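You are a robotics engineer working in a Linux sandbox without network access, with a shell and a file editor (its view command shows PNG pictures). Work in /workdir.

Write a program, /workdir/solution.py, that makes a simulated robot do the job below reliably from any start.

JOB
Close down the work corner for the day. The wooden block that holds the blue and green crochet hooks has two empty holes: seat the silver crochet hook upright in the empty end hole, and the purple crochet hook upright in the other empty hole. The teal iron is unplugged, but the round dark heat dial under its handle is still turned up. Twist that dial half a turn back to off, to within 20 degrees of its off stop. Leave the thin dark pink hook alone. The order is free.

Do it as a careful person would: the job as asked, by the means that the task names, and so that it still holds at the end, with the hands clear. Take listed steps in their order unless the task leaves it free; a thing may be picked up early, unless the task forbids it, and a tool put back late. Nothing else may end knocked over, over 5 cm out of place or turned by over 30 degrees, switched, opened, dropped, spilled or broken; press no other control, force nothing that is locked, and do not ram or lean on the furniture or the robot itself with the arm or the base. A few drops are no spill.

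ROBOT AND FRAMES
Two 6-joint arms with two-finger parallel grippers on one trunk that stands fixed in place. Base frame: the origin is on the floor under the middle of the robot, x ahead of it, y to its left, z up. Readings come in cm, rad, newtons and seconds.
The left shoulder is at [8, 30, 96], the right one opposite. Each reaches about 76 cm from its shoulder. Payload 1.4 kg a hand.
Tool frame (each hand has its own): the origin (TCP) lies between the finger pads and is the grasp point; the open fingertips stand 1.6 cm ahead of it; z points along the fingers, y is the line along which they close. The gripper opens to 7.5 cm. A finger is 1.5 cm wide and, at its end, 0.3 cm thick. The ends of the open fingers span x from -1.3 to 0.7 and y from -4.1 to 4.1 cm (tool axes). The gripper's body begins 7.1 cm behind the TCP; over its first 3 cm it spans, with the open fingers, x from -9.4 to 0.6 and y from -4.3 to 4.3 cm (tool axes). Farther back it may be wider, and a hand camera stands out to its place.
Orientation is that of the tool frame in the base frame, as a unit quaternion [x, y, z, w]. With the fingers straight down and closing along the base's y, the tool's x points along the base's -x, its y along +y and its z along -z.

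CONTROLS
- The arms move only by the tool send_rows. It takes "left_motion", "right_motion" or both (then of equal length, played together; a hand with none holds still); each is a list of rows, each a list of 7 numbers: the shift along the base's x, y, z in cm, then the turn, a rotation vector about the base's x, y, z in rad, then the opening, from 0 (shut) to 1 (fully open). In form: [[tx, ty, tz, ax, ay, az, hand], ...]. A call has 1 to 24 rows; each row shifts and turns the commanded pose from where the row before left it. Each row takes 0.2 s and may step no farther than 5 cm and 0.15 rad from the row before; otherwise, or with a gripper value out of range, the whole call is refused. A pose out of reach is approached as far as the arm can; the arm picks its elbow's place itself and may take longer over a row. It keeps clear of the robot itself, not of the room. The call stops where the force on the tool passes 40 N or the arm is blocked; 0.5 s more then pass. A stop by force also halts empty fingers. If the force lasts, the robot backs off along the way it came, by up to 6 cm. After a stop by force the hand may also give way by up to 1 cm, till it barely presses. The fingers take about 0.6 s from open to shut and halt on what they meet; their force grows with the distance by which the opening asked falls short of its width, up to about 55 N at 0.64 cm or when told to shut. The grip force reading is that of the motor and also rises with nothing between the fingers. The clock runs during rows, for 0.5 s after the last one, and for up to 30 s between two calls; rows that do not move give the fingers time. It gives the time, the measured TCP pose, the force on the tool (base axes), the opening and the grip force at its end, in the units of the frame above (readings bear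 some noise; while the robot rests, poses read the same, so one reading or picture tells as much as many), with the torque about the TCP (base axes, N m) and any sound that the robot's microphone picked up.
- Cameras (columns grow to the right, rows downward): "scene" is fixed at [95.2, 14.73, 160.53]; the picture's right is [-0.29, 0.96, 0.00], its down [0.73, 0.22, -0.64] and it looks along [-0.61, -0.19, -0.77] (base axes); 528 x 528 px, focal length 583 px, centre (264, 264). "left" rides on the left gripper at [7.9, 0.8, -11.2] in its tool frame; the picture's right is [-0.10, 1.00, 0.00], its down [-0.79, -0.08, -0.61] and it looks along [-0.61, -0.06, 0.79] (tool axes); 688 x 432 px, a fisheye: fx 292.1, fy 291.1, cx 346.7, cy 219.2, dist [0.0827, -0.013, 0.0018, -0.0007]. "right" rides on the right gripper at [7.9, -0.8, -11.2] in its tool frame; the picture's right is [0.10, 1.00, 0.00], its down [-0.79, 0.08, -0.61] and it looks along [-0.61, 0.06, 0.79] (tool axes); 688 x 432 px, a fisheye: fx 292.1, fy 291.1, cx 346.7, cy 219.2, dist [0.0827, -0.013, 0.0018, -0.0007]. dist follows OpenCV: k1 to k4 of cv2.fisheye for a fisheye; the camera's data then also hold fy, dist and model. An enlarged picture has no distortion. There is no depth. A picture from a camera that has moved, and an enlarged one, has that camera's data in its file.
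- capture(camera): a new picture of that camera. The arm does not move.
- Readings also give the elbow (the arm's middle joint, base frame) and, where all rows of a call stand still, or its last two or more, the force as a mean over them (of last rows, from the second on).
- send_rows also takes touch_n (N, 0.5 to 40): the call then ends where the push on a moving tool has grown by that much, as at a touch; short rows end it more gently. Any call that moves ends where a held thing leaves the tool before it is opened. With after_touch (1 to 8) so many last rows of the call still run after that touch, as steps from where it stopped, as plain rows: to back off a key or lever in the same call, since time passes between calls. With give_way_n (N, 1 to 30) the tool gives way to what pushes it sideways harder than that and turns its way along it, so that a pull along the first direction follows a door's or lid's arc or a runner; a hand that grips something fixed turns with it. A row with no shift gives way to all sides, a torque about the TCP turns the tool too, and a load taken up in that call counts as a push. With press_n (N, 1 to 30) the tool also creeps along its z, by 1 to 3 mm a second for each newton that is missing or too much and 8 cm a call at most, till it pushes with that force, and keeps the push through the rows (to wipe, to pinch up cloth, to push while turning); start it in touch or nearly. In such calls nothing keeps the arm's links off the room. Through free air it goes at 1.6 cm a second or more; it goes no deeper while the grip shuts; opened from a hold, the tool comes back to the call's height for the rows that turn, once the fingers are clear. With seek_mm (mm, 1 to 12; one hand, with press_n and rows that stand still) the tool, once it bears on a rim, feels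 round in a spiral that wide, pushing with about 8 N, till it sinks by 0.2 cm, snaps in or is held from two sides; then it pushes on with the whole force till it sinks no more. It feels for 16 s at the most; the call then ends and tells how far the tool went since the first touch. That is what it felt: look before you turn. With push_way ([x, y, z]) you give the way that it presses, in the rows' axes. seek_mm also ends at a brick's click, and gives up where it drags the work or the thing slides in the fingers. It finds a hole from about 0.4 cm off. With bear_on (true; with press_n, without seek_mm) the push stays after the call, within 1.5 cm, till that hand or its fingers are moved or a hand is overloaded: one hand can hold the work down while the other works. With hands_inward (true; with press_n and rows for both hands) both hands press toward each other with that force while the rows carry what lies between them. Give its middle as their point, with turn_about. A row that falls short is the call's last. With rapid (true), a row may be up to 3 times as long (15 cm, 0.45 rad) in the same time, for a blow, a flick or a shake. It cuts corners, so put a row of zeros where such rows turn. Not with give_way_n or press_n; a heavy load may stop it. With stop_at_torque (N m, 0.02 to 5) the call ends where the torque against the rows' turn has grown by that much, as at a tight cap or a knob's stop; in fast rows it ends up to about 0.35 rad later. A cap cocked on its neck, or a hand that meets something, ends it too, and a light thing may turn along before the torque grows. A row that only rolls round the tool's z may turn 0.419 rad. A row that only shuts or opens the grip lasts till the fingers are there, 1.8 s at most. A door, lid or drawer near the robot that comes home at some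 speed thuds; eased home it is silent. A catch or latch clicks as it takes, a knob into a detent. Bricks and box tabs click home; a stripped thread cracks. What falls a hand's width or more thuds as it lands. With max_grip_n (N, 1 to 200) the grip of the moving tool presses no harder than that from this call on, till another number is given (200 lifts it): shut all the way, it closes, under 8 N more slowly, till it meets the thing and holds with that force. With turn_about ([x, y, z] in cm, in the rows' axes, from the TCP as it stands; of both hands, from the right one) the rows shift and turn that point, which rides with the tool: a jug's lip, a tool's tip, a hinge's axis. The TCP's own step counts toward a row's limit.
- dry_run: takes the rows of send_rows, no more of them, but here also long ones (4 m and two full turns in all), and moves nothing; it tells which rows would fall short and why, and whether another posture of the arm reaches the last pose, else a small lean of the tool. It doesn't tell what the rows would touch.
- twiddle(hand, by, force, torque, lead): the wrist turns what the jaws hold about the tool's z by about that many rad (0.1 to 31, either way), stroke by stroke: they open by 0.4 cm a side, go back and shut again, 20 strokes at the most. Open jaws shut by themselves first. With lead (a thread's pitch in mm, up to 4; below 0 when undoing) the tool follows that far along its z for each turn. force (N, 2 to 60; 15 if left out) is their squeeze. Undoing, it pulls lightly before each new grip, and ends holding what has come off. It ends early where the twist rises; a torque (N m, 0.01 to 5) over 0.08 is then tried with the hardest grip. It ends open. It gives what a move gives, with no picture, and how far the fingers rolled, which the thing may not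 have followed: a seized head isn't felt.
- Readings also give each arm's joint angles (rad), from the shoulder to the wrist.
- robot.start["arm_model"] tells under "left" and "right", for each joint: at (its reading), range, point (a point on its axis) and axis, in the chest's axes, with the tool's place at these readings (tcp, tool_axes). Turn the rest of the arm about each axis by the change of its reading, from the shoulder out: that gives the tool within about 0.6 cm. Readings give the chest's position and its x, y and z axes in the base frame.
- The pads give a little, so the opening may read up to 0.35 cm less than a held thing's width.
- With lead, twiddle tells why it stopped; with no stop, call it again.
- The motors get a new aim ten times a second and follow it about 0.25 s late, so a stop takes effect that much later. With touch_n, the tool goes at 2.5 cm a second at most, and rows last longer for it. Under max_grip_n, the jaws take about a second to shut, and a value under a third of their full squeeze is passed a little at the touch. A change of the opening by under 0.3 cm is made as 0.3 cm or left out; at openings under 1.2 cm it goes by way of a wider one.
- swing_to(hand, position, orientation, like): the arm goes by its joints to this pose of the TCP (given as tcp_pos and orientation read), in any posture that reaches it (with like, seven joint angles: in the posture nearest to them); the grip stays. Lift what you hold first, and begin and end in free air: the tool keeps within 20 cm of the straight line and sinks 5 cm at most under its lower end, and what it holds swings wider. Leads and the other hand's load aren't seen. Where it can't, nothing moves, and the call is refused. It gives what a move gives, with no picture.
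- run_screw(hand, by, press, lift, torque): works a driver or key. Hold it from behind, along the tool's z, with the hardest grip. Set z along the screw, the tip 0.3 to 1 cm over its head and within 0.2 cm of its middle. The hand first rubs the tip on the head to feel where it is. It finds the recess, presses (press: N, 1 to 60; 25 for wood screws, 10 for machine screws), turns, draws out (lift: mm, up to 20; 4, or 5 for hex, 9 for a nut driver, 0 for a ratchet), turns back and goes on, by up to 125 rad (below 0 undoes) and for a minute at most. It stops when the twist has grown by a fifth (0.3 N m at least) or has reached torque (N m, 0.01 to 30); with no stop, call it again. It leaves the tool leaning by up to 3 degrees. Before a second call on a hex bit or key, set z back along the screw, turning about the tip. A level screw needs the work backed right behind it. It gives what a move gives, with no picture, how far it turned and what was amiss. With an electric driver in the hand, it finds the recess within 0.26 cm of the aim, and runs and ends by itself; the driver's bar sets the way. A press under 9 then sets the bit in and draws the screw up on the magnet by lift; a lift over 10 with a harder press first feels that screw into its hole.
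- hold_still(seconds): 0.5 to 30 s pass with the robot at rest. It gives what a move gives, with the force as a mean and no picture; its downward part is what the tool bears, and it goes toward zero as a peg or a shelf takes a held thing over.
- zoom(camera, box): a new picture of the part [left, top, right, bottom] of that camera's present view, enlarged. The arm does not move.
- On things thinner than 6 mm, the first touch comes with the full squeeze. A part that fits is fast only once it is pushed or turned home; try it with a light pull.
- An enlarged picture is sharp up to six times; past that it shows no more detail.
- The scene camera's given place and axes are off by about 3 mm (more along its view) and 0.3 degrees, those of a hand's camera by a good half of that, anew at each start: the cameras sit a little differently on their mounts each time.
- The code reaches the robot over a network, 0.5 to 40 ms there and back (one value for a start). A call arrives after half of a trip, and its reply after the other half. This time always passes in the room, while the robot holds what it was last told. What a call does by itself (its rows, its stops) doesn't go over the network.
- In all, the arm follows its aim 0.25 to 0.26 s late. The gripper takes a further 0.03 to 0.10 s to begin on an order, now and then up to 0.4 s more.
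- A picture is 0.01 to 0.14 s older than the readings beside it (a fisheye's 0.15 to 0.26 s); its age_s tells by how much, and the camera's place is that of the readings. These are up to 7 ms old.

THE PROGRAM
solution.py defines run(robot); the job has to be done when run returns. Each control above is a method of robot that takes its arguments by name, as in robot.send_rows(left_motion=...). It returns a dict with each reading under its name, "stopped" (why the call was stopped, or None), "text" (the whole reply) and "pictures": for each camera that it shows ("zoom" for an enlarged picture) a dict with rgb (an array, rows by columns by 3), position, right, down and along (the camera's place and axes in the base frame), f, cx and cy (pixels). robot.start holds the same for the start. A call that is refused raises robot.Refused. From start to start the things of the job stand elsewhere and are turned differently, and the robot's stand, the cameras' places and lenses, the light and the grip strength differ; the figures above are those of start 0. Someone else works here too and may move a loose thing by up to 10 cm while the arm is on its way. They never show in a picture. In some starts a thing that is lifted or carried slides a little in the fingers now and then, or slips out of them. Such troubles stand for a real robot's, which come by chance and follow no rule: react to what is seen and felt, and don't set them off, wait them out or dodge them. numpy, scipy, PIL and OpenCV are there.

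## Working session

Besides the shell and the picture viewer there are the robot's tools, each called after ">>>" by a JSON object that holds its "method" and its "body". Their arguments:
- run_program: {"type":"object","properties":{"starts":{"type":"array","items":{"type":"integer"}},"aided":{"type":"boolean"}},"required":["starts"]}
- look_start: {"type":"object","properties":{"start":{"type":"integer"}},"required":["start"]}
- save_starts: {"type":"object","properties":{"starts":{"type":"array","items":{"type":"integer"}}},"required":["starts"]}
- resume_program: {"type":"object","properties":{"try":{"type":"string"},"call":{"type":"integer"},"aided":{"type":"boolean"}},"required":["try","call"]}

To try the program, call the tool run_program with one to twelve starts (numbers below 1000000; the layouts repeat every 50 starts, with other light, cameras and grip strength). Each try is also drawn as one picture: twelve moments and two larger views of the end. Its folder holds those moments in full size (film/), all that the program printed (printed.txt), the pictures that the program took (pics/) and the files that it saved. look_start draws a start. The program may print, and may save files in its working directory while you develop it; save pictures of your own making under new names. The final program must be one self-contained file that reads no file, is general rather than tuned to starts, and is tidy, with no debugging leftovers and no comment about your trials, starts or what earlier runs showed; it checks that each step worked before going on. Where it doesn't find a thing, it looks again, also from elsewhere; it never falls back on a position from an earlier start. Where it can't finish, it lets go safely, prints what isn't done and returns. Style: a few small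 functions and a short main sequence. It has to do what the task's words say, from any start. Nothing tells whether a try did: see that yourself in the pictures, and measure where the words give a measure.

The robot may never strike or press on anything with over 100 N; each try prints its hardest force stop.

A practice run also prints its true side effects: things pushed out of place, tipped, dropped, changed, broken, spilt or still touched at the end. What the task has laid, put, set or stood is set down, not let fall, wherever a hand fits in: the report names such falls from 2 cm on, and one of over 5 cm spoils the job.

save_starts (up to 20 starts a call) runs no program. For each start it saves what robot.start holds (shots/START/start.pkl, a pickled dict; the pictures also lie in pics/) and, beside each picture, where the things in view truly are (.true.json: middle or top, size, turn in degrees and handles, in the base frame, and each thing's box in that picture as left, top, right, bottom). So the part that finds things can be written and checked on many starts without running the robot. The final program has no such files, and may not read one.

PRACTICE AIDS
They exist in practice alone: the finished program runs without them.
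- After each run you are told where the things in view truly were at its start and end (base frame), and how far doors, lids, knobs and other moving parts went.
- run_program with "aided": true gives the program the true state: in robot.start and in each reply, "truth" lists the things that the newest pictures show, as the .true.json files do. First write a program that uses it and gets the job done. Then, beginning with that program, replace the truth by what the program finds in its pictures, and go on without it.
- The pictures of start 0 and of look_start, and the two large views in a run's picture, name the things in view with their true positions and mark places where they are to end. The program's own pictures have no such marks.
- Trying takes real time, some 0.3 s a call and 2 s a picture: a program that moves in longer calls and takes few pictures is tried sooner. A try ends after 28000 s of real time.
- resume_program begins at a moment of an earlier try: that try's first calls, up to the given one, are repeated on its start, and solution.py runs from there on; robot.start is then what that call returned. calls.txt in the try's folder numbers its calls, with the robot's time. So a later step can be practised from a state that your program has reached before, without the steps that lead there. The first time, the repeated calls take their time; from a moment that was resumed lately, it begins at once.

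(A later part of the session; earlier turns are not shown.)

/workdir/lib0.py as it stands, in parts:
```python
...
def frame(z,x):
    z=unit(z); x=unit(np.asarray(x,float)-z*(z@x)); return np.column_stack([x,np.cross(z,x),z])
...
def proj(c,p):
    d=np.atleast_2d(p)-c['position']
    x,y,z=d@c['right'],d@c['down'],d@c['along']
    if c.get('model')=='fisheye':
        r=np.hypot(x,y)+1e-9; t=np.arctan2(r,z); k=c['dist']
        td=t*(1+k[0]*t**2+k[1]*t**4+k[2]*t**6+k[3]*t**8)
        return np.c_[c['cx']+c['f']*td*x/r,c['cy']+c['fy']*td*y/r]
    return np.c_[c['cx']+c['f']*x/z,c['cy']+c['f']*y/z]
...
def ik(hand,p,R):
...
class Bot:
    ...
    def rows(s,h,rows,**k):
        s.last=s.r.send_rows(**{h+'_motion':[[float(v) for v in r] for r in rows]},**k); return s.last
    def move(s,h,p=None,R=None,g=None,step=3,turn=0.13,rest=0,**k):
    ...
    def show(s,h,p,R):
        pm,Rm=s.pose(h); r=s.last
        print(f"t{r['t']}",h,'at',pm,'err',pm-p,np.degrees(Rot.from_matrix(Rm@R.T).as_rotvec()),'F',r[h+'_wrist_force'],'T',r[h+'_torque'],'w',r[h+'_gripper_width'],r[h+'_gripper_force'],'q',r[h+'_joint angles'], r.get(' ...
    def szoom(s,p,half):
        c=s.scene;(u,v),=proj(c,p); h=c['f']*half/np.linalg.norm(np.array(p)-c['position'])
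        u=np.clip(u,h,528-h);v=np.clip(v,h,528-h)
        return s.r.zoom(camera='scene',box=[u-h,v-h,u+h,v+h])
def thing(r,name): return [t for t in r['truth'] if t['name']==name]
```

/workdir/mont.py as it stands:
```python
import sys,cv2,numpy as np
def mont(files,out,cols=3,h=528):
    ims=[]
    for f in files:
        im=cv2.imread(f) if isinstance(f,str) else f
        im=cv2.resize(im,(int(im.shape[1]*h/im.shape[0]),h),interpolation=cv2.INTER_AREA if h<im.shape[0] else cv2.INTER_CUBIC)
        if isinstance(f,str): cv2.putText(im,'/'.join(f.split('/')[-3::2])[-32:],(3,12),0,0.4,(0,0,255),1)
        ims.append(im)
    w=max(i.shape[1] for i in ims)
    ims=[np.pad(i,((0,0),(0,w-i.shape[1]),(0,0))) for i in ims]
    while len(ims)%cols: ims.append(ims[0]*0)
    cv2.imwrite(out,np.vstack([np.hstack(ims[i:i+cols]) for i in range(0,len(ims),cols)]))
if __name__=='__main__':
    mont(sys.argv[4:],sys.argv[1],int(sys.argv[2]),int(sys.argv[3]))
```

View /workdir/my/a.png

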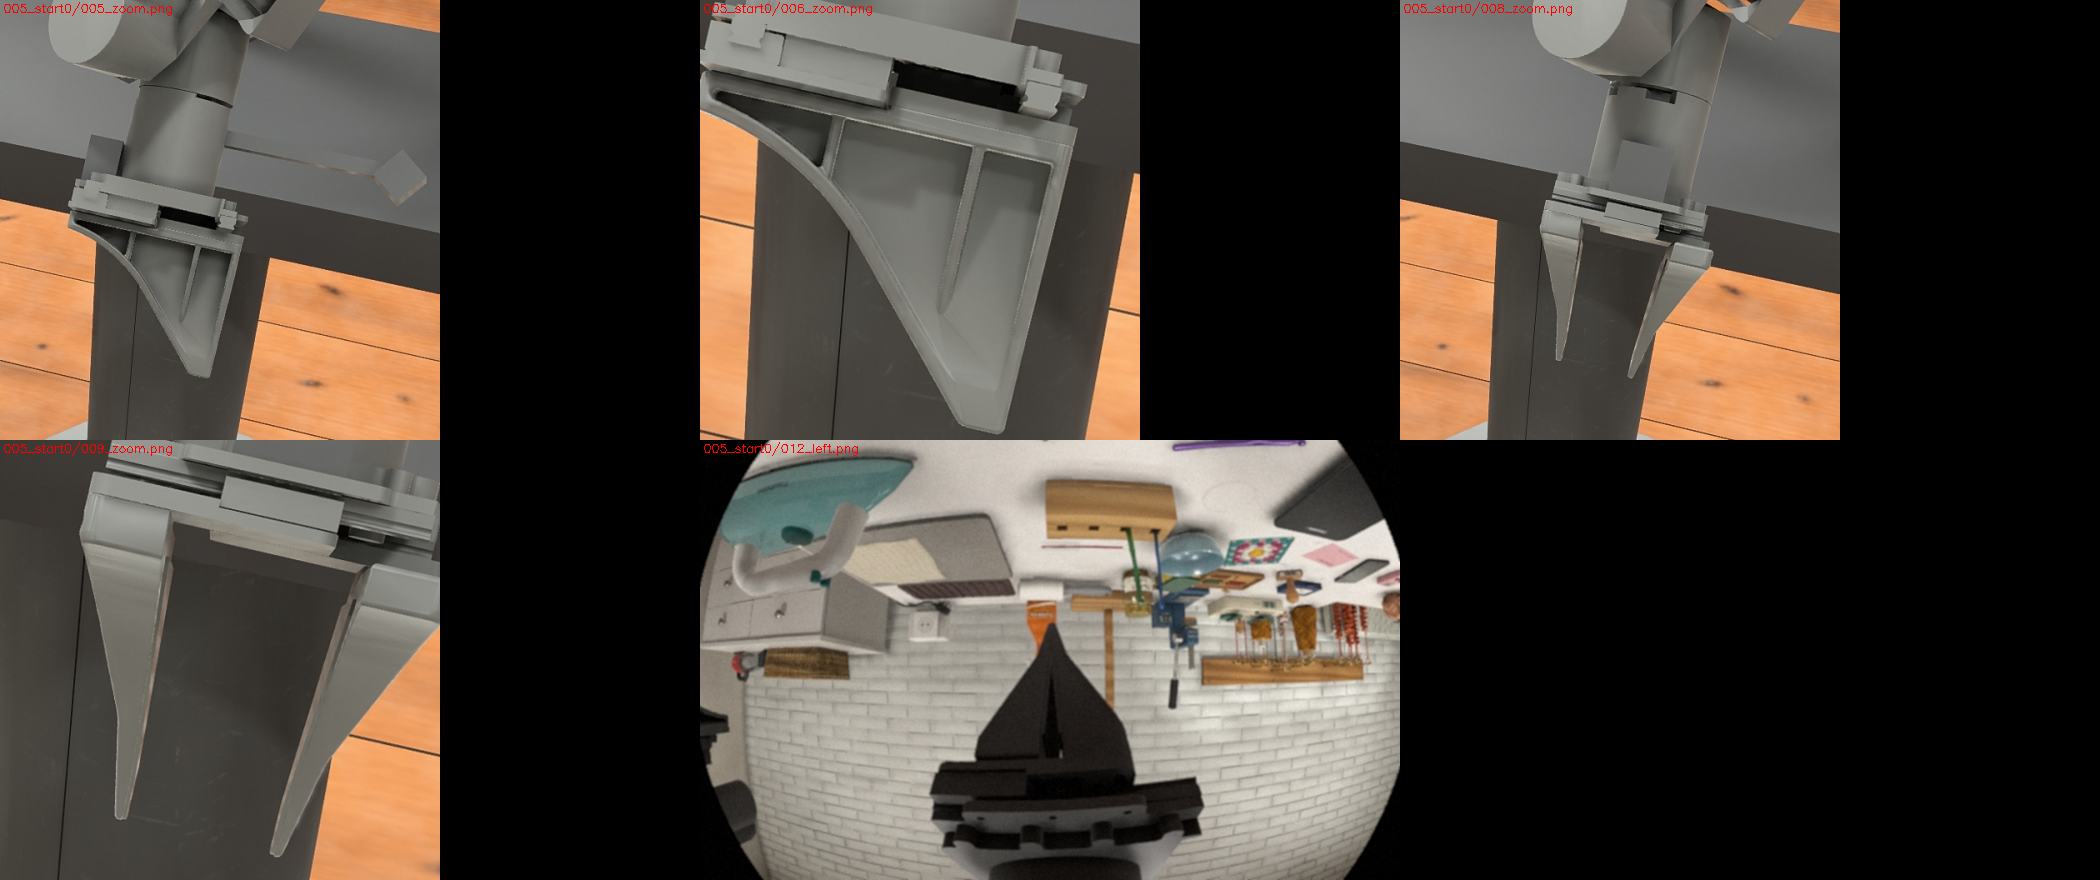

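```bash
cd /workdir; cat > e2.py <<'E'
def run(robot):
    b=Bot(robot)
    D=frame([0,0,-1],[-1,0,0])
    dial=np.array(thing(robot.start,'iron heat dial')[0]['centre'])+[0,0,.5]
    b.move('right',[38,-30,98],D)
    R=frame([0.707,-0.2,-0.707],[0,-1,0])
    tip=np.array([0.5,0,1.6])
    for back in (14,7,3):
        P=dial+[-1.3,0,0]-R@tip-R[:,2]*back
        print(ik('right',P,R))
        b.move('right',P,R,g=0.0,rest=2,max_grip_n=10)
        c=robot.capture(camera='right')['pictures']['right']; print(proj(c,dial))
        robot.zoom(camera='right',box=[250,60,450,260])
    b.szoom(dial+[0,0,3],12)
    b.szoom(dial+[0,0,1],5)
    # a level view of the iron from the other hand
    b.move('left',[40,30,98],D)
    R=frame([0.6,-0.8,-0.55],[0,0,-1]); P=dial-[0.6*18,-0.8*18,-3]
    print(ik('left',P,R))
    b.move('left',P+[0,0,8],R);b.move('left',P,R,rest=2)
    c=robot.capture(camera='left')['pictures']['left']; (u,v),=proj(c,dial)
    robot.zoom(camera='left',box=[u-60,max(0,v-40),u+60,max(0,v-40)+120])
E
cat lib0.py e2.py > solution.py
```

```text
(no output)
```

>>> {"method": "run_program", "body": {"starts": [1], "aided": true}}

```text
start 1: the program ran to its end; ended at 14 s after 17 calls; force stops 0; side effects: none; picture: runs/006_start1/film.png
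truly, at the start (base frame, cm): iron heat dial middle [48.0, -27.5, 81.9], turned to 180.0 degrees (shut 0.0, open 270.0); crochet hook middle [34.3, 7.3, 74.4], turned 100.0 degrees; fourth hook slot top [57.0, 4.0, 75.0], turned -90.0 degrees; crochet hook middle [45.1, 17.9, 74.4], turned -70.0 degrees; third hook slot top [57.0, 8.0, 75.0], turned -90.0 degrees; iron middle [48.0, -26.0, 81.6], turned -90.0 degrees; yarn scale tare button middle [38.4, 38.5, 75.9], slid to -0.0 (shut 0.0, open 0.2); yarn scale middle [47.0, 44.0, 74.9], turned -90.0 degrees; crochet hook middle [57.0, 16.0, 82.5], turned 9.0 degrees; crochet hook middle [56.5, 12.5, 82.4], turned 136.0 degrees; hook stand middle [57.0, 10.0, 76.7], turned -90.0 degrees; bead bowl middle [68.0, 26.0, 76.6], turned -90.0 degrees; granny square middle [70.0, 42.0, 74.3], its own corners [[62.1, 45.0, 74.3], [67.0, 34.1, 74.3], [77.9, 39.0, 74.3], [73.0, 49.9, 74.3]], 100% lying open; cotton lining middle [74.5, -30.4, 75.3], its own corners [[64.6, -19.7, 75.3], [63.5, -39.1, 75.3], [83.1, -40.4, 75.7], [84.3, -21.0, 75.3]], 100% lying open; felt pressing mat middle [74.0, -24.5, 74.6], turned -90.0 degrees; crochet hook middle [73.0, 8.0, 74.2], turned -90.0 degrees
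truly, at the end (base frame, cm): iron heat dial middle [48.0, -27.5, 81.9], turned to 180.0 degrees (shut 0.0, open 270.0); crochet hook middle [34.3, 7.3, 74.4], turned 100.0 degrees; fourth hook slot top [57.0, 4.0, 75.0], turned -90.0 degrees; crochet hook middle [45.1, 17.9, 74.4], turned -70.0 degrees; iron middle [48.0, -26.0, 81.6], turned -90.0 degrees; crochet hook middle [56.5, 12.5, 82.4], turned 136.0 degrees; felt pressing mat middle [74.0, -24.5, 74.6], turned -90.0 degrees; hook stand middle [57.0, 10.0, 76.7], turned -90.0 degrees; cotton lining middle [74.5, -30.4, 75.3], its own corners [[64.6, -19.7, 75.3], [63.5, -39.1, 75.3], [83.1, -40.4, 75.7], [84.3, -21.0, 75.3]], 100% lying open; crochet hook middle [57.0, 16.0, 82.5], turned 9.0 degrees; crochet hook middle [73.0, 8.0, 74.2], turned -90.0 degrees
truly, parts that move: iron heat dial turns from 0 (shut) to 270 (open) degrees: 180 at the start, 180 to 180 on the way, 180 at the end; yarn scale tare button slides from 0 (shut) to 2 (open) mm: -0 at the start, -0 to -0 on the way, -0 at the end
t1.4 right at [ 37.98 -30.04  97.46] err [-0.02 -0.04 -0.54] [-0.23  1.15  0.23] F [0.4, 0.6, -3.0] T [-0.06, -0.05, -0.02] w 7.5 0.1 q [0.002, 0.374, 0.0, 1.405, 1.382, 1.574, -0.003] 
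[ 0.62 -0.19  2.48  0.28  0.97 -1.05]
t5.0 right at [ 35.97 -23.84  93.11] err [ 0.02  0.11 -0.04] [-0.07  0.43 -0.04] F [1.4, -0.8, 0.2] T [0.01, 0.08, 0.09] w 2.1 0.1 q [0.623, -0.183, 0.0, 2.471, 0.288, 2.168, -1.044] 
[[336.94 103.81]]
[ 0.47  0.07  2.49 -0.07  1.06 -1.19]
t6.6 right at [ 40.71 -25.16  88.69] err [-0.1   0.16  0.4 ] [-0.18 -0.55 -0.08] F [-1.6, 0.1, 2.0] T [-0.02, 0.01, -0.07] w 0.01 0.0 q [0.483, 0.061, 0.0, 2.489, -0.065, 2.096, -1.187] 
[[340.11 128.37]]
[ 0.41  0.24  2.45 -0.23  1.1  -1.25]
t7.9 right at [ 43.34 -25.97  85.78] err [-0.24  0.14  0.26] [-0.34 -0.05 -0.11] F [-2.7, 0.1, 1.2] T [-0.04, -0.01, -0.04] w 0.01 0.0 q [0.417, 0.23, 0.0, 2.452, -0.215, 2.054, -1.244] 
[[334.18 150.1 ]]
t9.4 left at [39.97 29.84 97.75] err [-0.03 -0.16 -0.25] [-0.11  0.57 -0.46] F [-2.6, -0.6, -3.1] T [0.02, -0.06, -0.03] w 7.5 0.0 q [0.003, 0.449, 0.0, 1.285, 1.419, 1.569, -0.003] 
[-0.95  0.56  2.02 -0.51  1.59 -0.01]
t12.9 left at [ 37.12 -11.11  93.33] err [-0.08  1.99 -0.07] [1.34 2.7  1.88] F [-2.4, 4.4, -0.3] T [0.07, 0.07, 0.02] w 7.5 0.1 q [0.925, 0.339, 0.0, 1.936, -0.155, 1.587, 0.037] 
t13.6 left at [ 37.34 -11.42  93.34] err [0.14 1.68 7.94] [0.47 2.1  1.86] F [-1.0, 2.6, 2.6] T [0.07, 0.03, 0.02] w 7.5 0.1 q [0.925, 0.347, 0.0, 1.937, -0.182, 1.587, 0.037]
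```

```bash
cd /workdir; ls runs/006_start1/pics/; python3 mont.py my/a.png 3 500 runs/006_start1/pics/*zoom.png
```

```text
000_left.json
000_left.png
000_right.json
000_right.png
000_scene.json
000_scene.png
003_right.json
003_right.png
004_zoom.json
004_zoom.png
007_right.json
007_right.png
008_zoom.json
008_zoom.png
010_right.json
010_right.png
011_zoom.json
011_zoom.png
012_zoom.json
012_zoom.png
013_zoom.json
013_zoom.png
018_left.json
018_left.png
019_zoom.json
019_zoom.png
```

View /workdir/my/a.png

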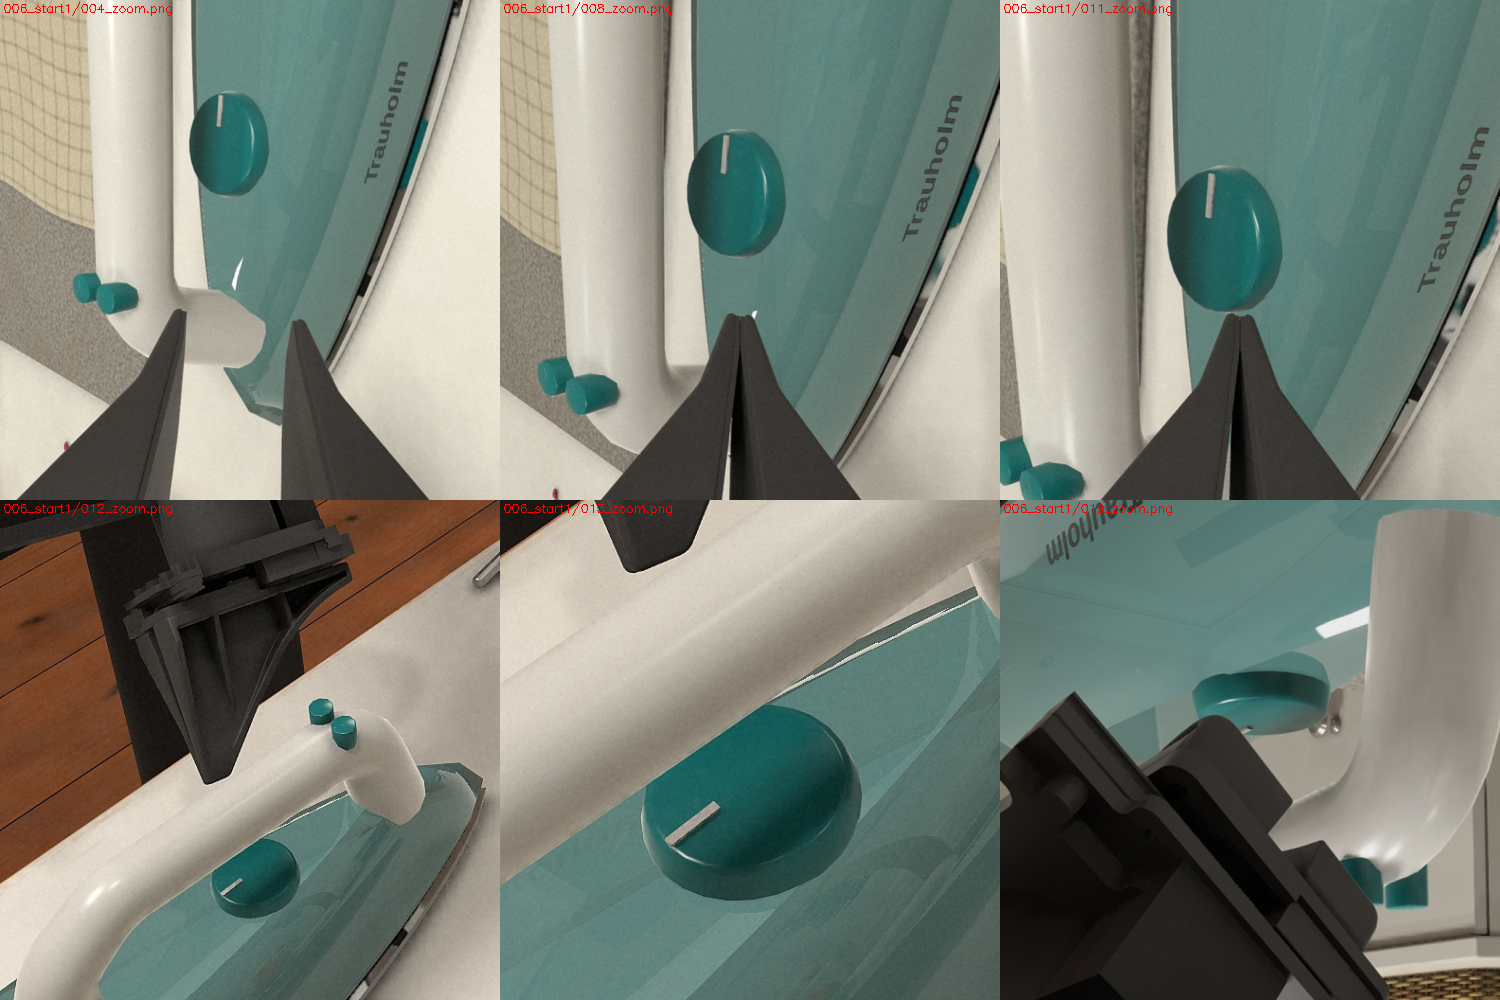

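```bash
cd /workdir; cat > dev.py <<'E'
import json,glob,numpy as np,cv2
def load(f):
    c=json.load(open(f[:-4]+'.json'))
    c={k:(np.array(v,float) if isinstance(v,list) else v) for k,v in c.items()}
    c['rgb']=cv2.imread(f)[...,::-1].copy(); return c
def save(f,rgb): cv2.imwrite(f,rgb[...,::-1] if rgb.ndim==3 else rgb)
E
cat >> lib0.py <<'E'
from scipy.optimize import least_squares
from scipy import ndimage as ndi
def ray(c,uv):
    uv=np.atleast_2d(uv).astype(float); x=(uv[:,0]-c['cx'])/c['f']; y=(uv[:,1]-c['cy'])/c.get('fy',c['f']); z=np.ones(len(x))
    if c.get('model')=='fisheye':
        k=c['dist']; t=np.linspace(0,1.6,400); r=np.hypot(x,y)+1e-9
        t=np.interp(r,t*(1+k[0]*t**2+k[1]*t**4+k[2]*t**6+k[3]*t**8),t); x,y,z=x/r*np.sin(t),y/r*np.sin(t),np.cos(t)
    d=np.c_[x,y,z]@np.array([c['right'],c['down'],c['along']]); return d/np.linalg.norm(d,axis=1)[:,None]
def onplane(c,uv,z):
    d=ray(c,uv); return c['position']+d*((z-c['position'][2])/d[:,2])[:,None]
ANG=np.linspace(0,2*np.pi,72,endpoint=False); DIRS=np.c_[np.cos(ANG),np.sin(ANG)]
def rings(prof): return np.vstack([np.c_[DIRS*r,np.full(72,z)] for r,z in prof])
def dial_mask(c):
    im=cv2.GaussianBlur(c['rgb'].astype(np.float32),(0,0),1.0)
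    m=((im[...,0]<0.5*im[...,1])&(im[...,1]>25)).astype(np.uint8)
    m=cv2.morphologyEx(m,cv2.MORPH_OPEN,np.ones((3,3)));m=cv2.morphologyEx(m,cv2.MORPH_CLOSE,np.ones((7,7)))
    cs,_=cv2.findContours(m,cv2.RETR_EXTERNAL,cv2.CHAIN_APPROX_NONE)
    return cv2.convexHull(max(cs,key=cv2.contourArea))[:,0]
E
cat > t.py <<'E'
from lib0 import *
from dev import *
fs=['runs/006_start1/pics/%03d_zoom.png'%i for i in (4,8,11,13)]
cs=[load(f) for f in fs]; hs=[dial_mask(c) for c in cs]
D=np.array([48,-27.5,82.4])
def res(x):
    M=rings([(x[0],-x[1]),(x[2],-x[3]),(x[4],0)]); out=[]
    for i,(c,h) in enumerate(zip(cs,hs)):
        out.append((proj(c,M+D+x[5+3*i:8+3*i])@DIRS.T).max(0)-(h@DIRS.T).max(0)-0.5)
    out.append([x[14:17]@cs[3]['along']*30]); return np.concatenate(out)
s=least_squares(res,[2,1,1.95,.2,1.8]+[0]*12,loss='soft_l1');s=least_squares(res,s.x,loss='cauchy');print(s.x[:5]);print(s.x[5:].reshape(-1,3))
x=s.x;M=rings([(x[0],-x[1]),(x[2],-x[3]),(x[4],0)]);ims=[]
for i,c in enumerate(cs):
    im=c['rgb'].copy();uv=proj(c,M+D+x[5+3*i:8+3*i])
    for u,v in uv: im[int(round(v)),int(round(u))]=255,0,0
    u,v=uv.mean(0).astype(int);ims.append(im[max(0,v-140):v+140,u-140:u+140,::-1])
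    if i<3:
        g=c['rgb'].astype(int); m=(g.max(2)<95)&(np.abs(g[...,0]-g[...,1])<15); m=ndi.binary_opening(m,iterations=2); l,_=ndi.label(m); yy,xx=np.nonzero(np.isin(l,[k for k in np.unique(l[-4]) if k])); k=yy<yy.min()+6; print('tip',xx[k].mean(),yy.min(), ray(c,[xx[k].mean(),yy.min()]))
from mont import mont
mont(ims,'my/a.png',4,450)
c=load('runs/006_start1/pics/010_right.png');print({k:v for k,v in c.items() if k!='rgb'})
E
python3 t.py
```

```text
[ 1.89  0.31  1.93 -0.27  1.47]
[[ 0.1   0.43 -0.74]
 [ 0.25  0.1  -0.72]
 [ 0.32  0.02 -0.77]
 [-0.   -0.2  -0.19]]
tip 246.2112676056338 425 [[ 0.7   0.32 -0.64]]
tip 326.0088495575221 431 [[ 0.65  0.32 -0.69]]
tip 325.81081081081084 431 [[ 0.64  0.31 -0.7 ]]
{'position': array([ 35.08, -31.61,  95.23]), 'right': array([-0.72, -0.1 , -0.69]), 'down': array([-0.37,  0.89,  0.26]), 'along': array([ 0.59,  0.44, -0.68]), 'f': 292.1, 'cx': 346.7, 'cy': 219.2, 'fy': 291.1, 'dist': array([ 0.08, -0.01,  0.  , -0.  ]), 'model': 'fisheye', 'age_s': 0.208}
```

View /workdir/my/a.png

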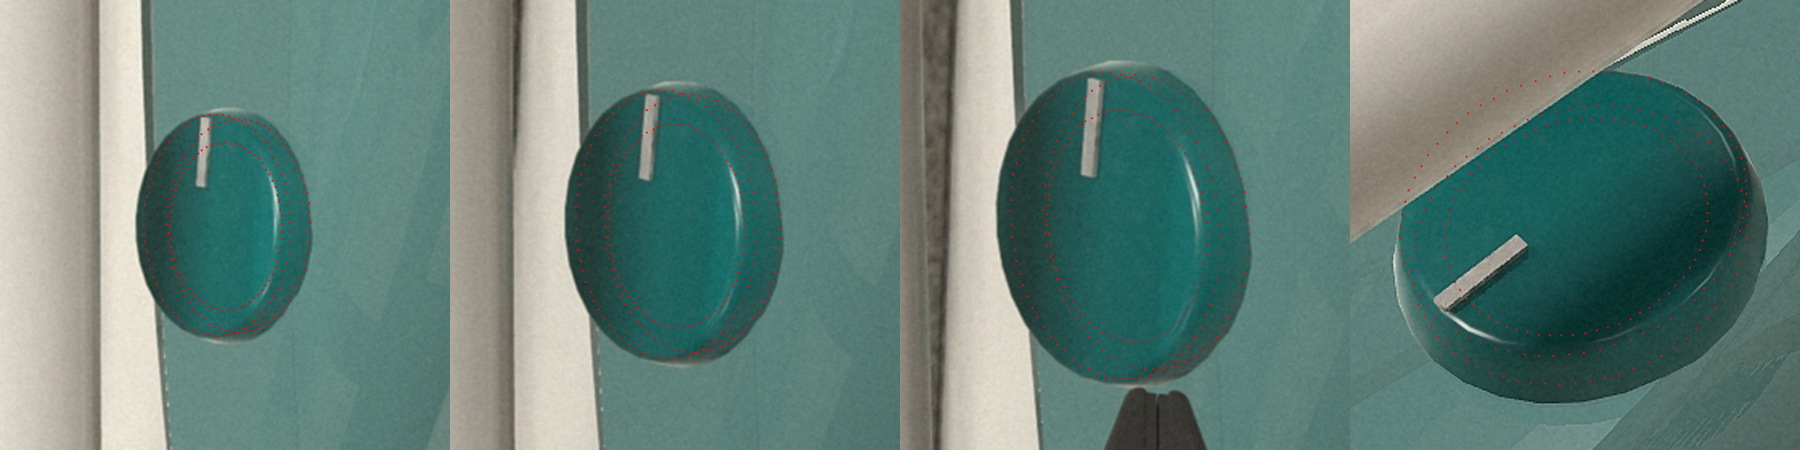

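```bash
cd /workdir; cat >> lib0.py <<'E'
def sample(im,uv):
    uv=np.asarray(uv,np.float32); return cv2.remap(im,uv[...,0],uv[...,1],cv2.INTER_LINEAR,borderMode=cv2.BORDER_REPLICATE)
def edges(c,uv,n,w):
    im=cv2.GaussianBlur(c['rgb'].astype(np.float32),(0,0),1.0)
    s=np.arange(-w,w+.01,0.5); P=uv[:,None]+n[:,None]*s[None,:,None]; t=n[:,None,::-1]*[1,-1]
    g=np.linalg.norm(sum(sample(im,P+n[:,None]+k*t)-sample(im,P-n[:,None]+k*t) for k in(-2,0,2))/3,axis=2)
    i=(g*(1-0.5*(s/w)**2)).argmax(1); k=np.arange(len(uv)); return P[k,i],g[k,i]
PROF=[(2.0,-1.0),(1.9,-0.1),(1.8,0)]
def dial_outline(c,p,prof=None):
    uv=proj(c,rings(prof or PROF)+p); return uv[(uv@DIRS.T).argmax(0)]
def fit_dial(c,p):
    h=dial_mask(c)
    p=least_squares(lambda p:(dial_outline(c,p)*DIRS).sum(1)-(h@DIRS.T).max(0)-2,p,loss='soft_l1').x
    for w in(12,7,4):
        e,g=edges(c,dial_outline(c,p),DIRS,w)
        s=least_squares(lambda p:((dial_outline(c,p)-e)*DIRS).sum(1),p,loss='cauchy');p=s.x
    return p,e,np.mean(np.abs(s.fun)<1.5)
E
cat > t.py <<'E'
from lib0 import *
from dev import *
fs=['runs/006_start1/pics/%03d_zoom.png'%i for i in (4,8,11,13)]
cs=[load(f) for f in fs]
D=np.array([48,-27.5,82.4])
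F=[fit_dial(c,D) for c in cs]
for f in F: print(f[0]-D,f[2])
pr=lambda x:[(x[0],-x[1]),(x[2],-.1),(x[2]-.1,0)]
def res(x):
    out=[((dial_outline(c,D+x[3+3*i:6+3*i],pr(x))-F[i][1])*DIRS).sum(1) for i,c in enumerate(cs)]
    out.append([x[12:15]@cs[3]['along']*3]*20); return np.concatenate(out)
s=least_squares(res,np.r_[2,1,1.9,np.concatenate([f[0]-D for f in F[:3]]),0,0,0],loss='soft_l1');s=least_squares(res,s.x,loss='cauchy');print(s.x[:3]);print(s.x[3:].reshape(-1,3))
x=s.x;M=rings(pr(x));ims=[]
for i,c in enumerate(cs):
    im=c['rgb'].copy();uv=proj(c,np.vstack([M,[[0,0,0],[0,-1,0],[0,-1.5,0]]])+D+x[3+3*i:6+3*i])
    for u,v in uv: im[int(round(v)),int(round(u))]=255,0,0
    for u,v in F[i][1]: im[int(round(v)),int(round(u))]=255,255,0
    u,v=uv.mean(0).astype(int);ims.append(im[max(0,v-140):v+140,u-140:u+140,::-1])
from mont import mont
mont(ims,'my/a.png',4,450)
E
python3 t.py
```

```text
[ 0.36  0.48 -0.32] 0.875
[ 0.44  0.15 -0.23] 0.8194444444444444
[ 0.44  0.06 -0.2 ] 0.75
[-0.14 -0.05 -0.05] 0.5694444444444444
[2.04 0.83 1.94]
[[ 0.35  0.48 -0.39]
 [ 0.43  0.15 -0.3 ]
 [ 0.43  0.06 -0.25]
 [-0.08 -0.1  -0.02]]
```

View /workdir/my/a.png

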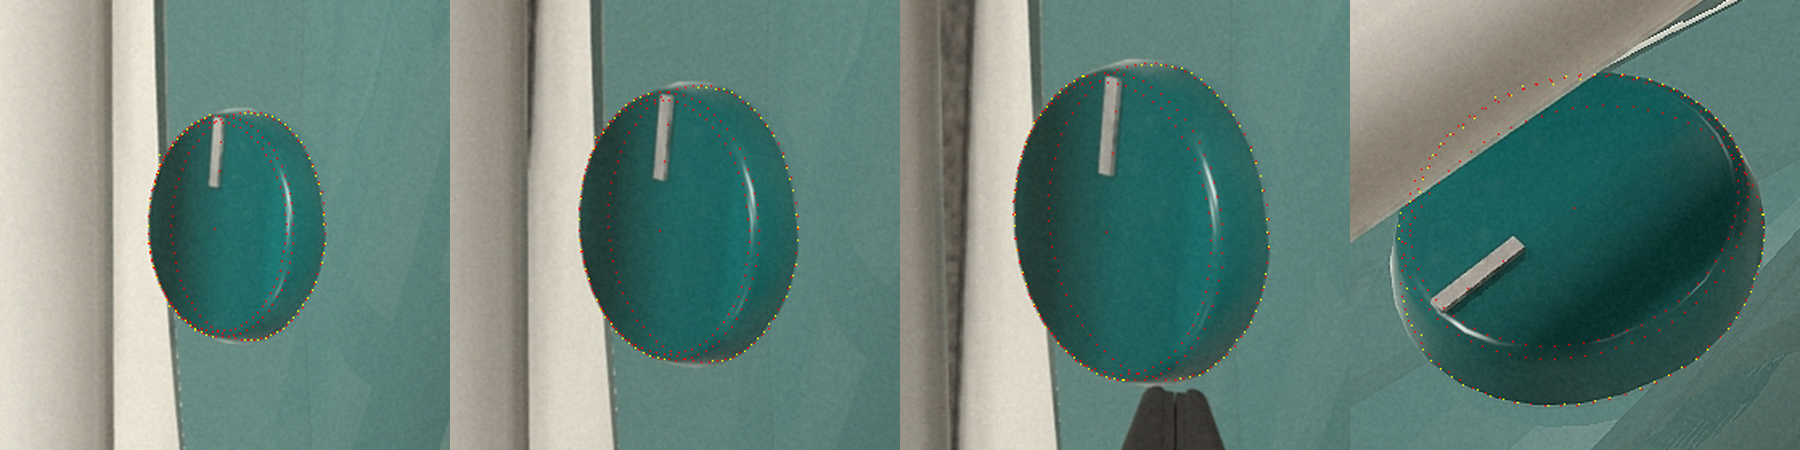

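```bash
cd /workdir; sed -i 's/^PROF=.*/PROF=[(2.07,-1.0),(1.98,-0.25),(1.8,0)]/' lib0.py; cat > e3.py <<'E'
def run(robot):
    b=Bot(robot)
    D=frame([0,0,-1],[-1,0,0])
    dial=np.array(thing(robot.start,'iron heat dial')[0]['centre'])+[0,0,.5]
    b.move('right',[38,-30,98],D,g=0,max_grip_n=20)
    R=frame([0.707,-0.2,-0.707],[0,-1,0])
    tip=np.array([0.45,0.2,1.55])
    print(R@tip, R@(tip*[1,-1,1]))
    for back in (10,3):
        b.move('right',dial+[-1.3,0,0]-R@tip-R[:,2]*back,R,g=0.0,rest=2)
    def look():
        r=robot.zoom(camera='right',box=[270,90,420,240]); print('   DIAL',thing(r,'iron heat dial')[0]['now'],thing(r,'iron')[0]['centre'],thing(r,'iron')[0]['yaw']); return r['pictures']['zoom']
    for depth in (0.3,0.7,1.2):
        d,_,q=fit_dial(look(),dial); print('dial',d-dial,q)
        at=lambda a,h,r=1.3: d+[r*np.cos(np.radians(a)),r*np.sin(np.radians(a)),h]-R@tip
        b.move('right',at(120,1),step=0.7,rest=1)
        b.move('right',at(120,-depth),step=0.3,rest=1)
        look()
        for angs in (np.arange(130,181,10),np.arange(190,241,10)):
            P=np.array([b.cmd['right'][0]]+[at(a,-depth) for a in angs])
            b.rows('right',[[*x,0,0,0,0] for x in np.diff(P,axis=0)]); b.cmd['right']=(P[-1],R); b.show('right',P[-1],R)
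            look()
        b.move('right',at(240,1.5),step=0.5)
        b.move('right',at(160,2.0,3),step=1,rest=1)
    look()
E
cat lib0.py e3.py > solution.py
```

```text
(no output)
```

>>> {"method": "run_program", "body": {"starts": [1], "aided": true}}

```text
start 1: the program ran to its end; ended at 38 s after 34 calls; force stops 0; side effects: none; picture: runs/007_start1/film.png
truly, at the start (base frame, cm): iron heat dial middle [48.0, -27.5, 81.9], turned to 180.0 degrees (shut 0.0, open 270.0); crochet hook middle [34.3, 7.3, 74.4], turned 100.0 degrees; fourth hook slot top [57.0, 4.0, 75.0], turned -90.0 degrees; crochet hook middle [45.1, 17.9, 74.4], turned -70.0 degrees; third hook slot top [57.0, 8.0, 75.0], turned -90.0 degrees; iron middle [48.0, -26.0, 81.6], turned -90.0 degrees; yarn scale tare button middle [38.4, 38.5, 75.9], slid to -0.0 (shut 0.0, open 0.2); yarn scale middle [47.0, 44.0, 74.9], turned -90.0 degrees; crochet hook middle [57.0, 16.0, 82.5], turned 9.0 degrees; crochet hook middle [56.5, 12.5, 82.4], turned 136.0 degrees; hook stand middle [57.0, 10.0, 76.7], turned -90.0 degrees; bead bowl middle [68.0, 26.0, 76.6], turned -90.0 degrees; granny square middle [70.0, 42.0, 74.3], its own corners [[62.1, 45.0, 74.3], [67.0, 34.1, 74.3], [77.9, 39.0, 74.3], [73.0, 49.9, 74.3]], 100% lying open; cotton lining middle [74.5, -30.4, 75.3], its own corners [[64.6, -19.7, 75.3], [63.5, -39.1, 75.3], [83.1, -40.4, 75.7], [84.3, -21.0, 75.3]], 100% lying open; felt pressing mat middle [74.0, -24.5, 74.6], turned -90.0 degrees; crochet hook middle [73.0, 8.0, 74.2], turned -90.0 degrees
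truly, at the end (base frame, cm): iron heat dial middle [48.9, -27.3, 81.9], turned to 179.9 degrees (shut 0.0, open 270.0); crochet hook middle [34.3, 7.3, 74.4], turned 100.0 degrees; fourth hook slot top [57.0, 4.0, 75.0], turned -90.0 degrees; crochet hook middle [45.1, 17.9, 74.4], turned -70.0 degrees; third hook slot top [57.0, 8.0, 75.0], turned -90.0 degrees; iron middle [49.0, -25.8, 81.6], turned -95.0 degrees; yarn scale tare button middle [38.4, 38.5, 75.9], slid to -0.0 (shut 0.0, open 0.2); yarn scale middle [47.0, 44.0, 74.9], turned -90.0 degrees; crochet hook middle [57.0, 16.0, 82.5], turned 9.0 degrees; crochet hook middle [56.5, 12.5, 82.4], turned 136.0 degrees; hook stand middle [57.0, 10.0, 76.7], turned -90.0 degrees; felt pressing mat middle [74.0, -24.5, 74.6], turned -90.0 degrees; cotton lining middle [74.5, -30.4, 75.3], its own corners [[64.6, -19.7, 75.3], [63.5, -39.1, 75.3], [83.1, -40.4, 75.7], [84.3, -21.0, 75.3]], 100% lying open; bead bowl middle [68.0, 26.0, 76.6], turned -90.0 degrees; granny square middle [70.0, 42.0, 74.3], its own corners [[62.1, 45.0, 74.3], [67.0, 34.1, 74.3], [77.9, 39.0, 74.3], [73.0, 49.9, 74.3]], 100% lying open; crochet hook middle [73.0, 8.0, 74.2], turned -90.0 degrees
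truly, parts that move: iron heat dial turns from 0 (shut) to 270 (open) degrees: 180 at the start, 179.9 to 186.8 on the way, 179.9 at the end; yarn scale tare button slides from 0 (shut) to 2 (open) mm: -0 at the start, -0 to -0 on the way, -0 at the end
-0.11] F [-5.1, -0.6, 1.1] T [0.05, -0.12, 0.07] w 0.0 9.4 q [0.389, 0.386, 0.0, 2.307, -0.232, 2.035, -1.267] 
t20.7 right at [ 47.56 -25.19  83.38] err [0.24 0.1  0.82] [-0.26 -1.02 -0.16] F [-5.0, -0.4, 5.2] T [0.04, 0.0, 0.14] w 0.0 10.0 q [0.387, 0.433, 0.0, 2.309, -0.304, 2.04, -1.274] 
   DIAL 184.4 [48.6, -25.9, 81.6] -93.0
t22.5 right at [ 47.64 -26.    83.49] err [0.97 0.42 0.93] [ 0.12 -2.72 -0.18] F [2.0, 1.5, 1.0] T [0.04, -0.06, -0.01] w 0.0 9.7 q [0.367, 0.428, 0.0, 2.344, -0.372, 2.032, -1.295] 
   DIAL 180.7 [48.6, -25.9, 81.6] -93.0
t24.2 right at [ 47.87 -27.21  83.49] err [0.55 0.33 0.93] [-0.71 -2.22 -0.04] F [-3.5, 2.1, 2.6] T [0.04, -0.24, 0.13] w 0.0 9.6 q [0.332, 0.426, 0.0, 2.351, -0.382, 2.014, -1.333] 
   DIAL 180.6 [48.6, -25.9, 81.6] -93.0
t25.8 right at [ 47.04 -27.66  84.23] err [-0.28 -0.12 -0.53] [-0.82  0.61  0.07] F [0.3, 0.0, -4.8] T [-0.02, -0.06, 0.01] w 0.0 10.0 q [0.321, 0.368, 0.0, 2.347, -0.272, 1.995, -1.333] 
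t27.3 right at [ 45.53 -25.38  85.04] err [ 0.38  0.01 -0.22] [-0.06 -0.03  0.09] F [3.6, 0.3, -1.4] T [0.06, -0.01, 0.06] w 0.0 10.1 q [0.401, 0.318, 0.0, 2.368, -0.225, 2.039, -1.258] 
   DIAL 179.9 [48.6, -25.9, 81.6] -93.0
dial [ 1.15  0.42 -0.28] 0.6527777777777778
t28.9 right at [ 47.39 -25.22  84.31] err [-0.24 -0.01  0.04] [-0.2   0.   -0.23] F [-3.1, -1.2, 1.8] T [-0.04, 0.01, -0.06] w 0.0 9.9 q [0.387, 0.396, 0.0, 2.295, -0.232, 2.037, -1.267] 
t31.2 right at [ 48.18 -25.07  83.35] err [0.55 0.14 1.28] [-0.23 -2.27 -0.37] F [-4.3, -0.4, 6.6] T [0.05, 0.0, 0.13] w 0.0 9.6 q [0.387, 0.456, 0.0, 2.295, -0.332, 2.049, -1.276] 
   DIAL 184.1 [49.0, -25.8, 81.6] -95.0
t33.0 right at [ 48.33 -25.74  83.45] err [1.35 0.59 1.38] [-0.05 -3.75  0.11] F [0.5, 3.8, 0.8] T [0.04, -0.09, 0.09] w 0.0 10.1 q [0.367, 0.452, 0.0, 2.328, -0.401, 2.033, -1.306] 
   DIAL 180.3 [49.0, -25.8, 81.6] -95.0
t34.8 right at [ 48.53 -26.9   83.43] err [0.9  0.56 1.36] [-0.7  -3.29  0.24] F [-4.3, 3.4, 2.6] T [0.0, -0.26, 0.13] w 0.0 9.7 q [0.335, 0.449, 0.0, 2.335, -0.41, 2.018, -1.339] 
   DIAL 180.3 [49.0, -25.8, 81.6] -95.0
t36.5 right at [ 47.48 -27.59  84.23] err [-0.15 -0.13 -0.54] [-0.83  0.46  0.08] F [-0.9, 1.3, -2.9] T [-0.03, -0.07, 0.0] w 0.0 9.8 q [0.319, 0.38, 0.0, 2.33, -0.271, 1.993, -1.335] 
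t38.0 right at [ 45.83 -25.42  84.94] err [ 0.37 -0.11 -0.33] [0.02 0.04 0.12] F [3.4, 0.4, -0.8] T [0.02, -0.01, 0.08] w 0.0 9.5 q [0.398, 0.33, 0.0, 2.358, -0.229, 2.035, -1.262] 
   DIAL 179.9 [49.0, -25.8, 81.6] -95.0
```

```bash
cd /workdir; cut -c1-150 runs/007_start1/printed.txt | head -18; python3 mont.py my/a.png 5 380 runs/007_start1/pics/*zoom.png
```

```text
t2.0 right at [ 37.94 -30.    97.55] err [-0.06  0.   -0.45] [-0.23  1.15  0.11] F [-2.0, 0.6, -2.6] T [-0.04, 0.0, 0.01] w 3.51 0.1 q [0.002, 0.372, 
[ 0.87 -0.75 -1.15] [ 1.15 -0.75 -0.87]
t5.6 right at [ 38.97 -24.76  90.27] err [ 0.07  0.03 -0.22] [ 0.24  0.44 -0.18] F [3.1, 1.1, -0.6] T [0.04, 0.03, 0.04] w 0.0 9.4 q [0.524, -0.035, 0
t7.1 right at [ 43.38 -26.14  85.81] err [-0.37  0.03  0.18] [-0.37  0.05 -0.22] F [-3.7, -0.1, 1.5] T [-0.03, 0.0, -0.04] w 0.0 10.3 q [0.412, 0.229,
   DIAL 180.0 [48.0, -26.0, 81.6] -90.0
dial [ 0.66  0.12 -0.37] 0.6944444444444444
t9.1 right at [ 46.71 -25.68  84.15] err [-0.43 -0.18 -0.03] [-0.53  0.39 -0.23] F [-4.5, -0.6, 1.3] T [-0.02, -0.12, 0.01] w 0.0 10.0 q [0.382, 0.379
t10.8 right at [ 47.01 -25.59  83.46] err [-0.13 -0.09  0.58] [-0.49 -0.2  -0.15] F [-5.4, 0.0, 5.0] T [0.12, 0.02, 0.14] w 0.0 9.6 q [0.382, 0.414, 0
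   DIAL 182.3 [48.2, -26.0, 81.6] -91.0
t12.6 right at [ 47.14 -25.75  83.48] err [0.65 0.88 0.6 ] [ 0.34 -1.65  0.86] F [-0.2, 3.5, 1.3] T [-0.02, -0.07, 0.04] w 0.0 10.3 q [0.372, 0.408, 0
   DIAL 186.8 [48.2, -26.0, 81.6] -91.0
t14.3 right at [ 47.45 -27.25  83.53] err [0.31 0.51 0.65] [-0.25 -1.48  0.6 ] F [-4.7, 1.5, 3.2] T [0.0, -0.25, 0.1] w 0.0 10.0 q [0.328, 0.405, 0.0,
   DIAL 180.6 [48.3, -26.0, 81.6] -91.0
t15.7 right at [ 46.92 -27.86  84.15] err [-0.22 -0.1  -0.53] [-0.88  0.63  0.22] F [3.4, 1.2, -4.3] T [-0.08, -0.04, 0.02] w 0.0 9.6 q [0.316, 0.365,
t17.2 right at [ 45.25 -25.63  84.84] err [ 0.28 -0.03 -0.34] [-0.    0.23  0.18] F [3.6, 0.1, -1.1] T [0.0, -0.03, 0.04] w 0.0 10.1 q [0.398, 0.314, 
   DIAL 180.4 [48.3, -26.0, 81.6] -91.0
dial [ 0.84  0.34 -0.29] 0.6805555555555556
t18.8 right at [ 47.02 -25.26  84.32] err [-0.3   0.03  0.06] [-0.32  0.16 -0.11] F [-5.1, -0.6, 1.1] T [0.05, -0.12, 0.07] w 0.0 9.4 q [0.389, 0.386,
```

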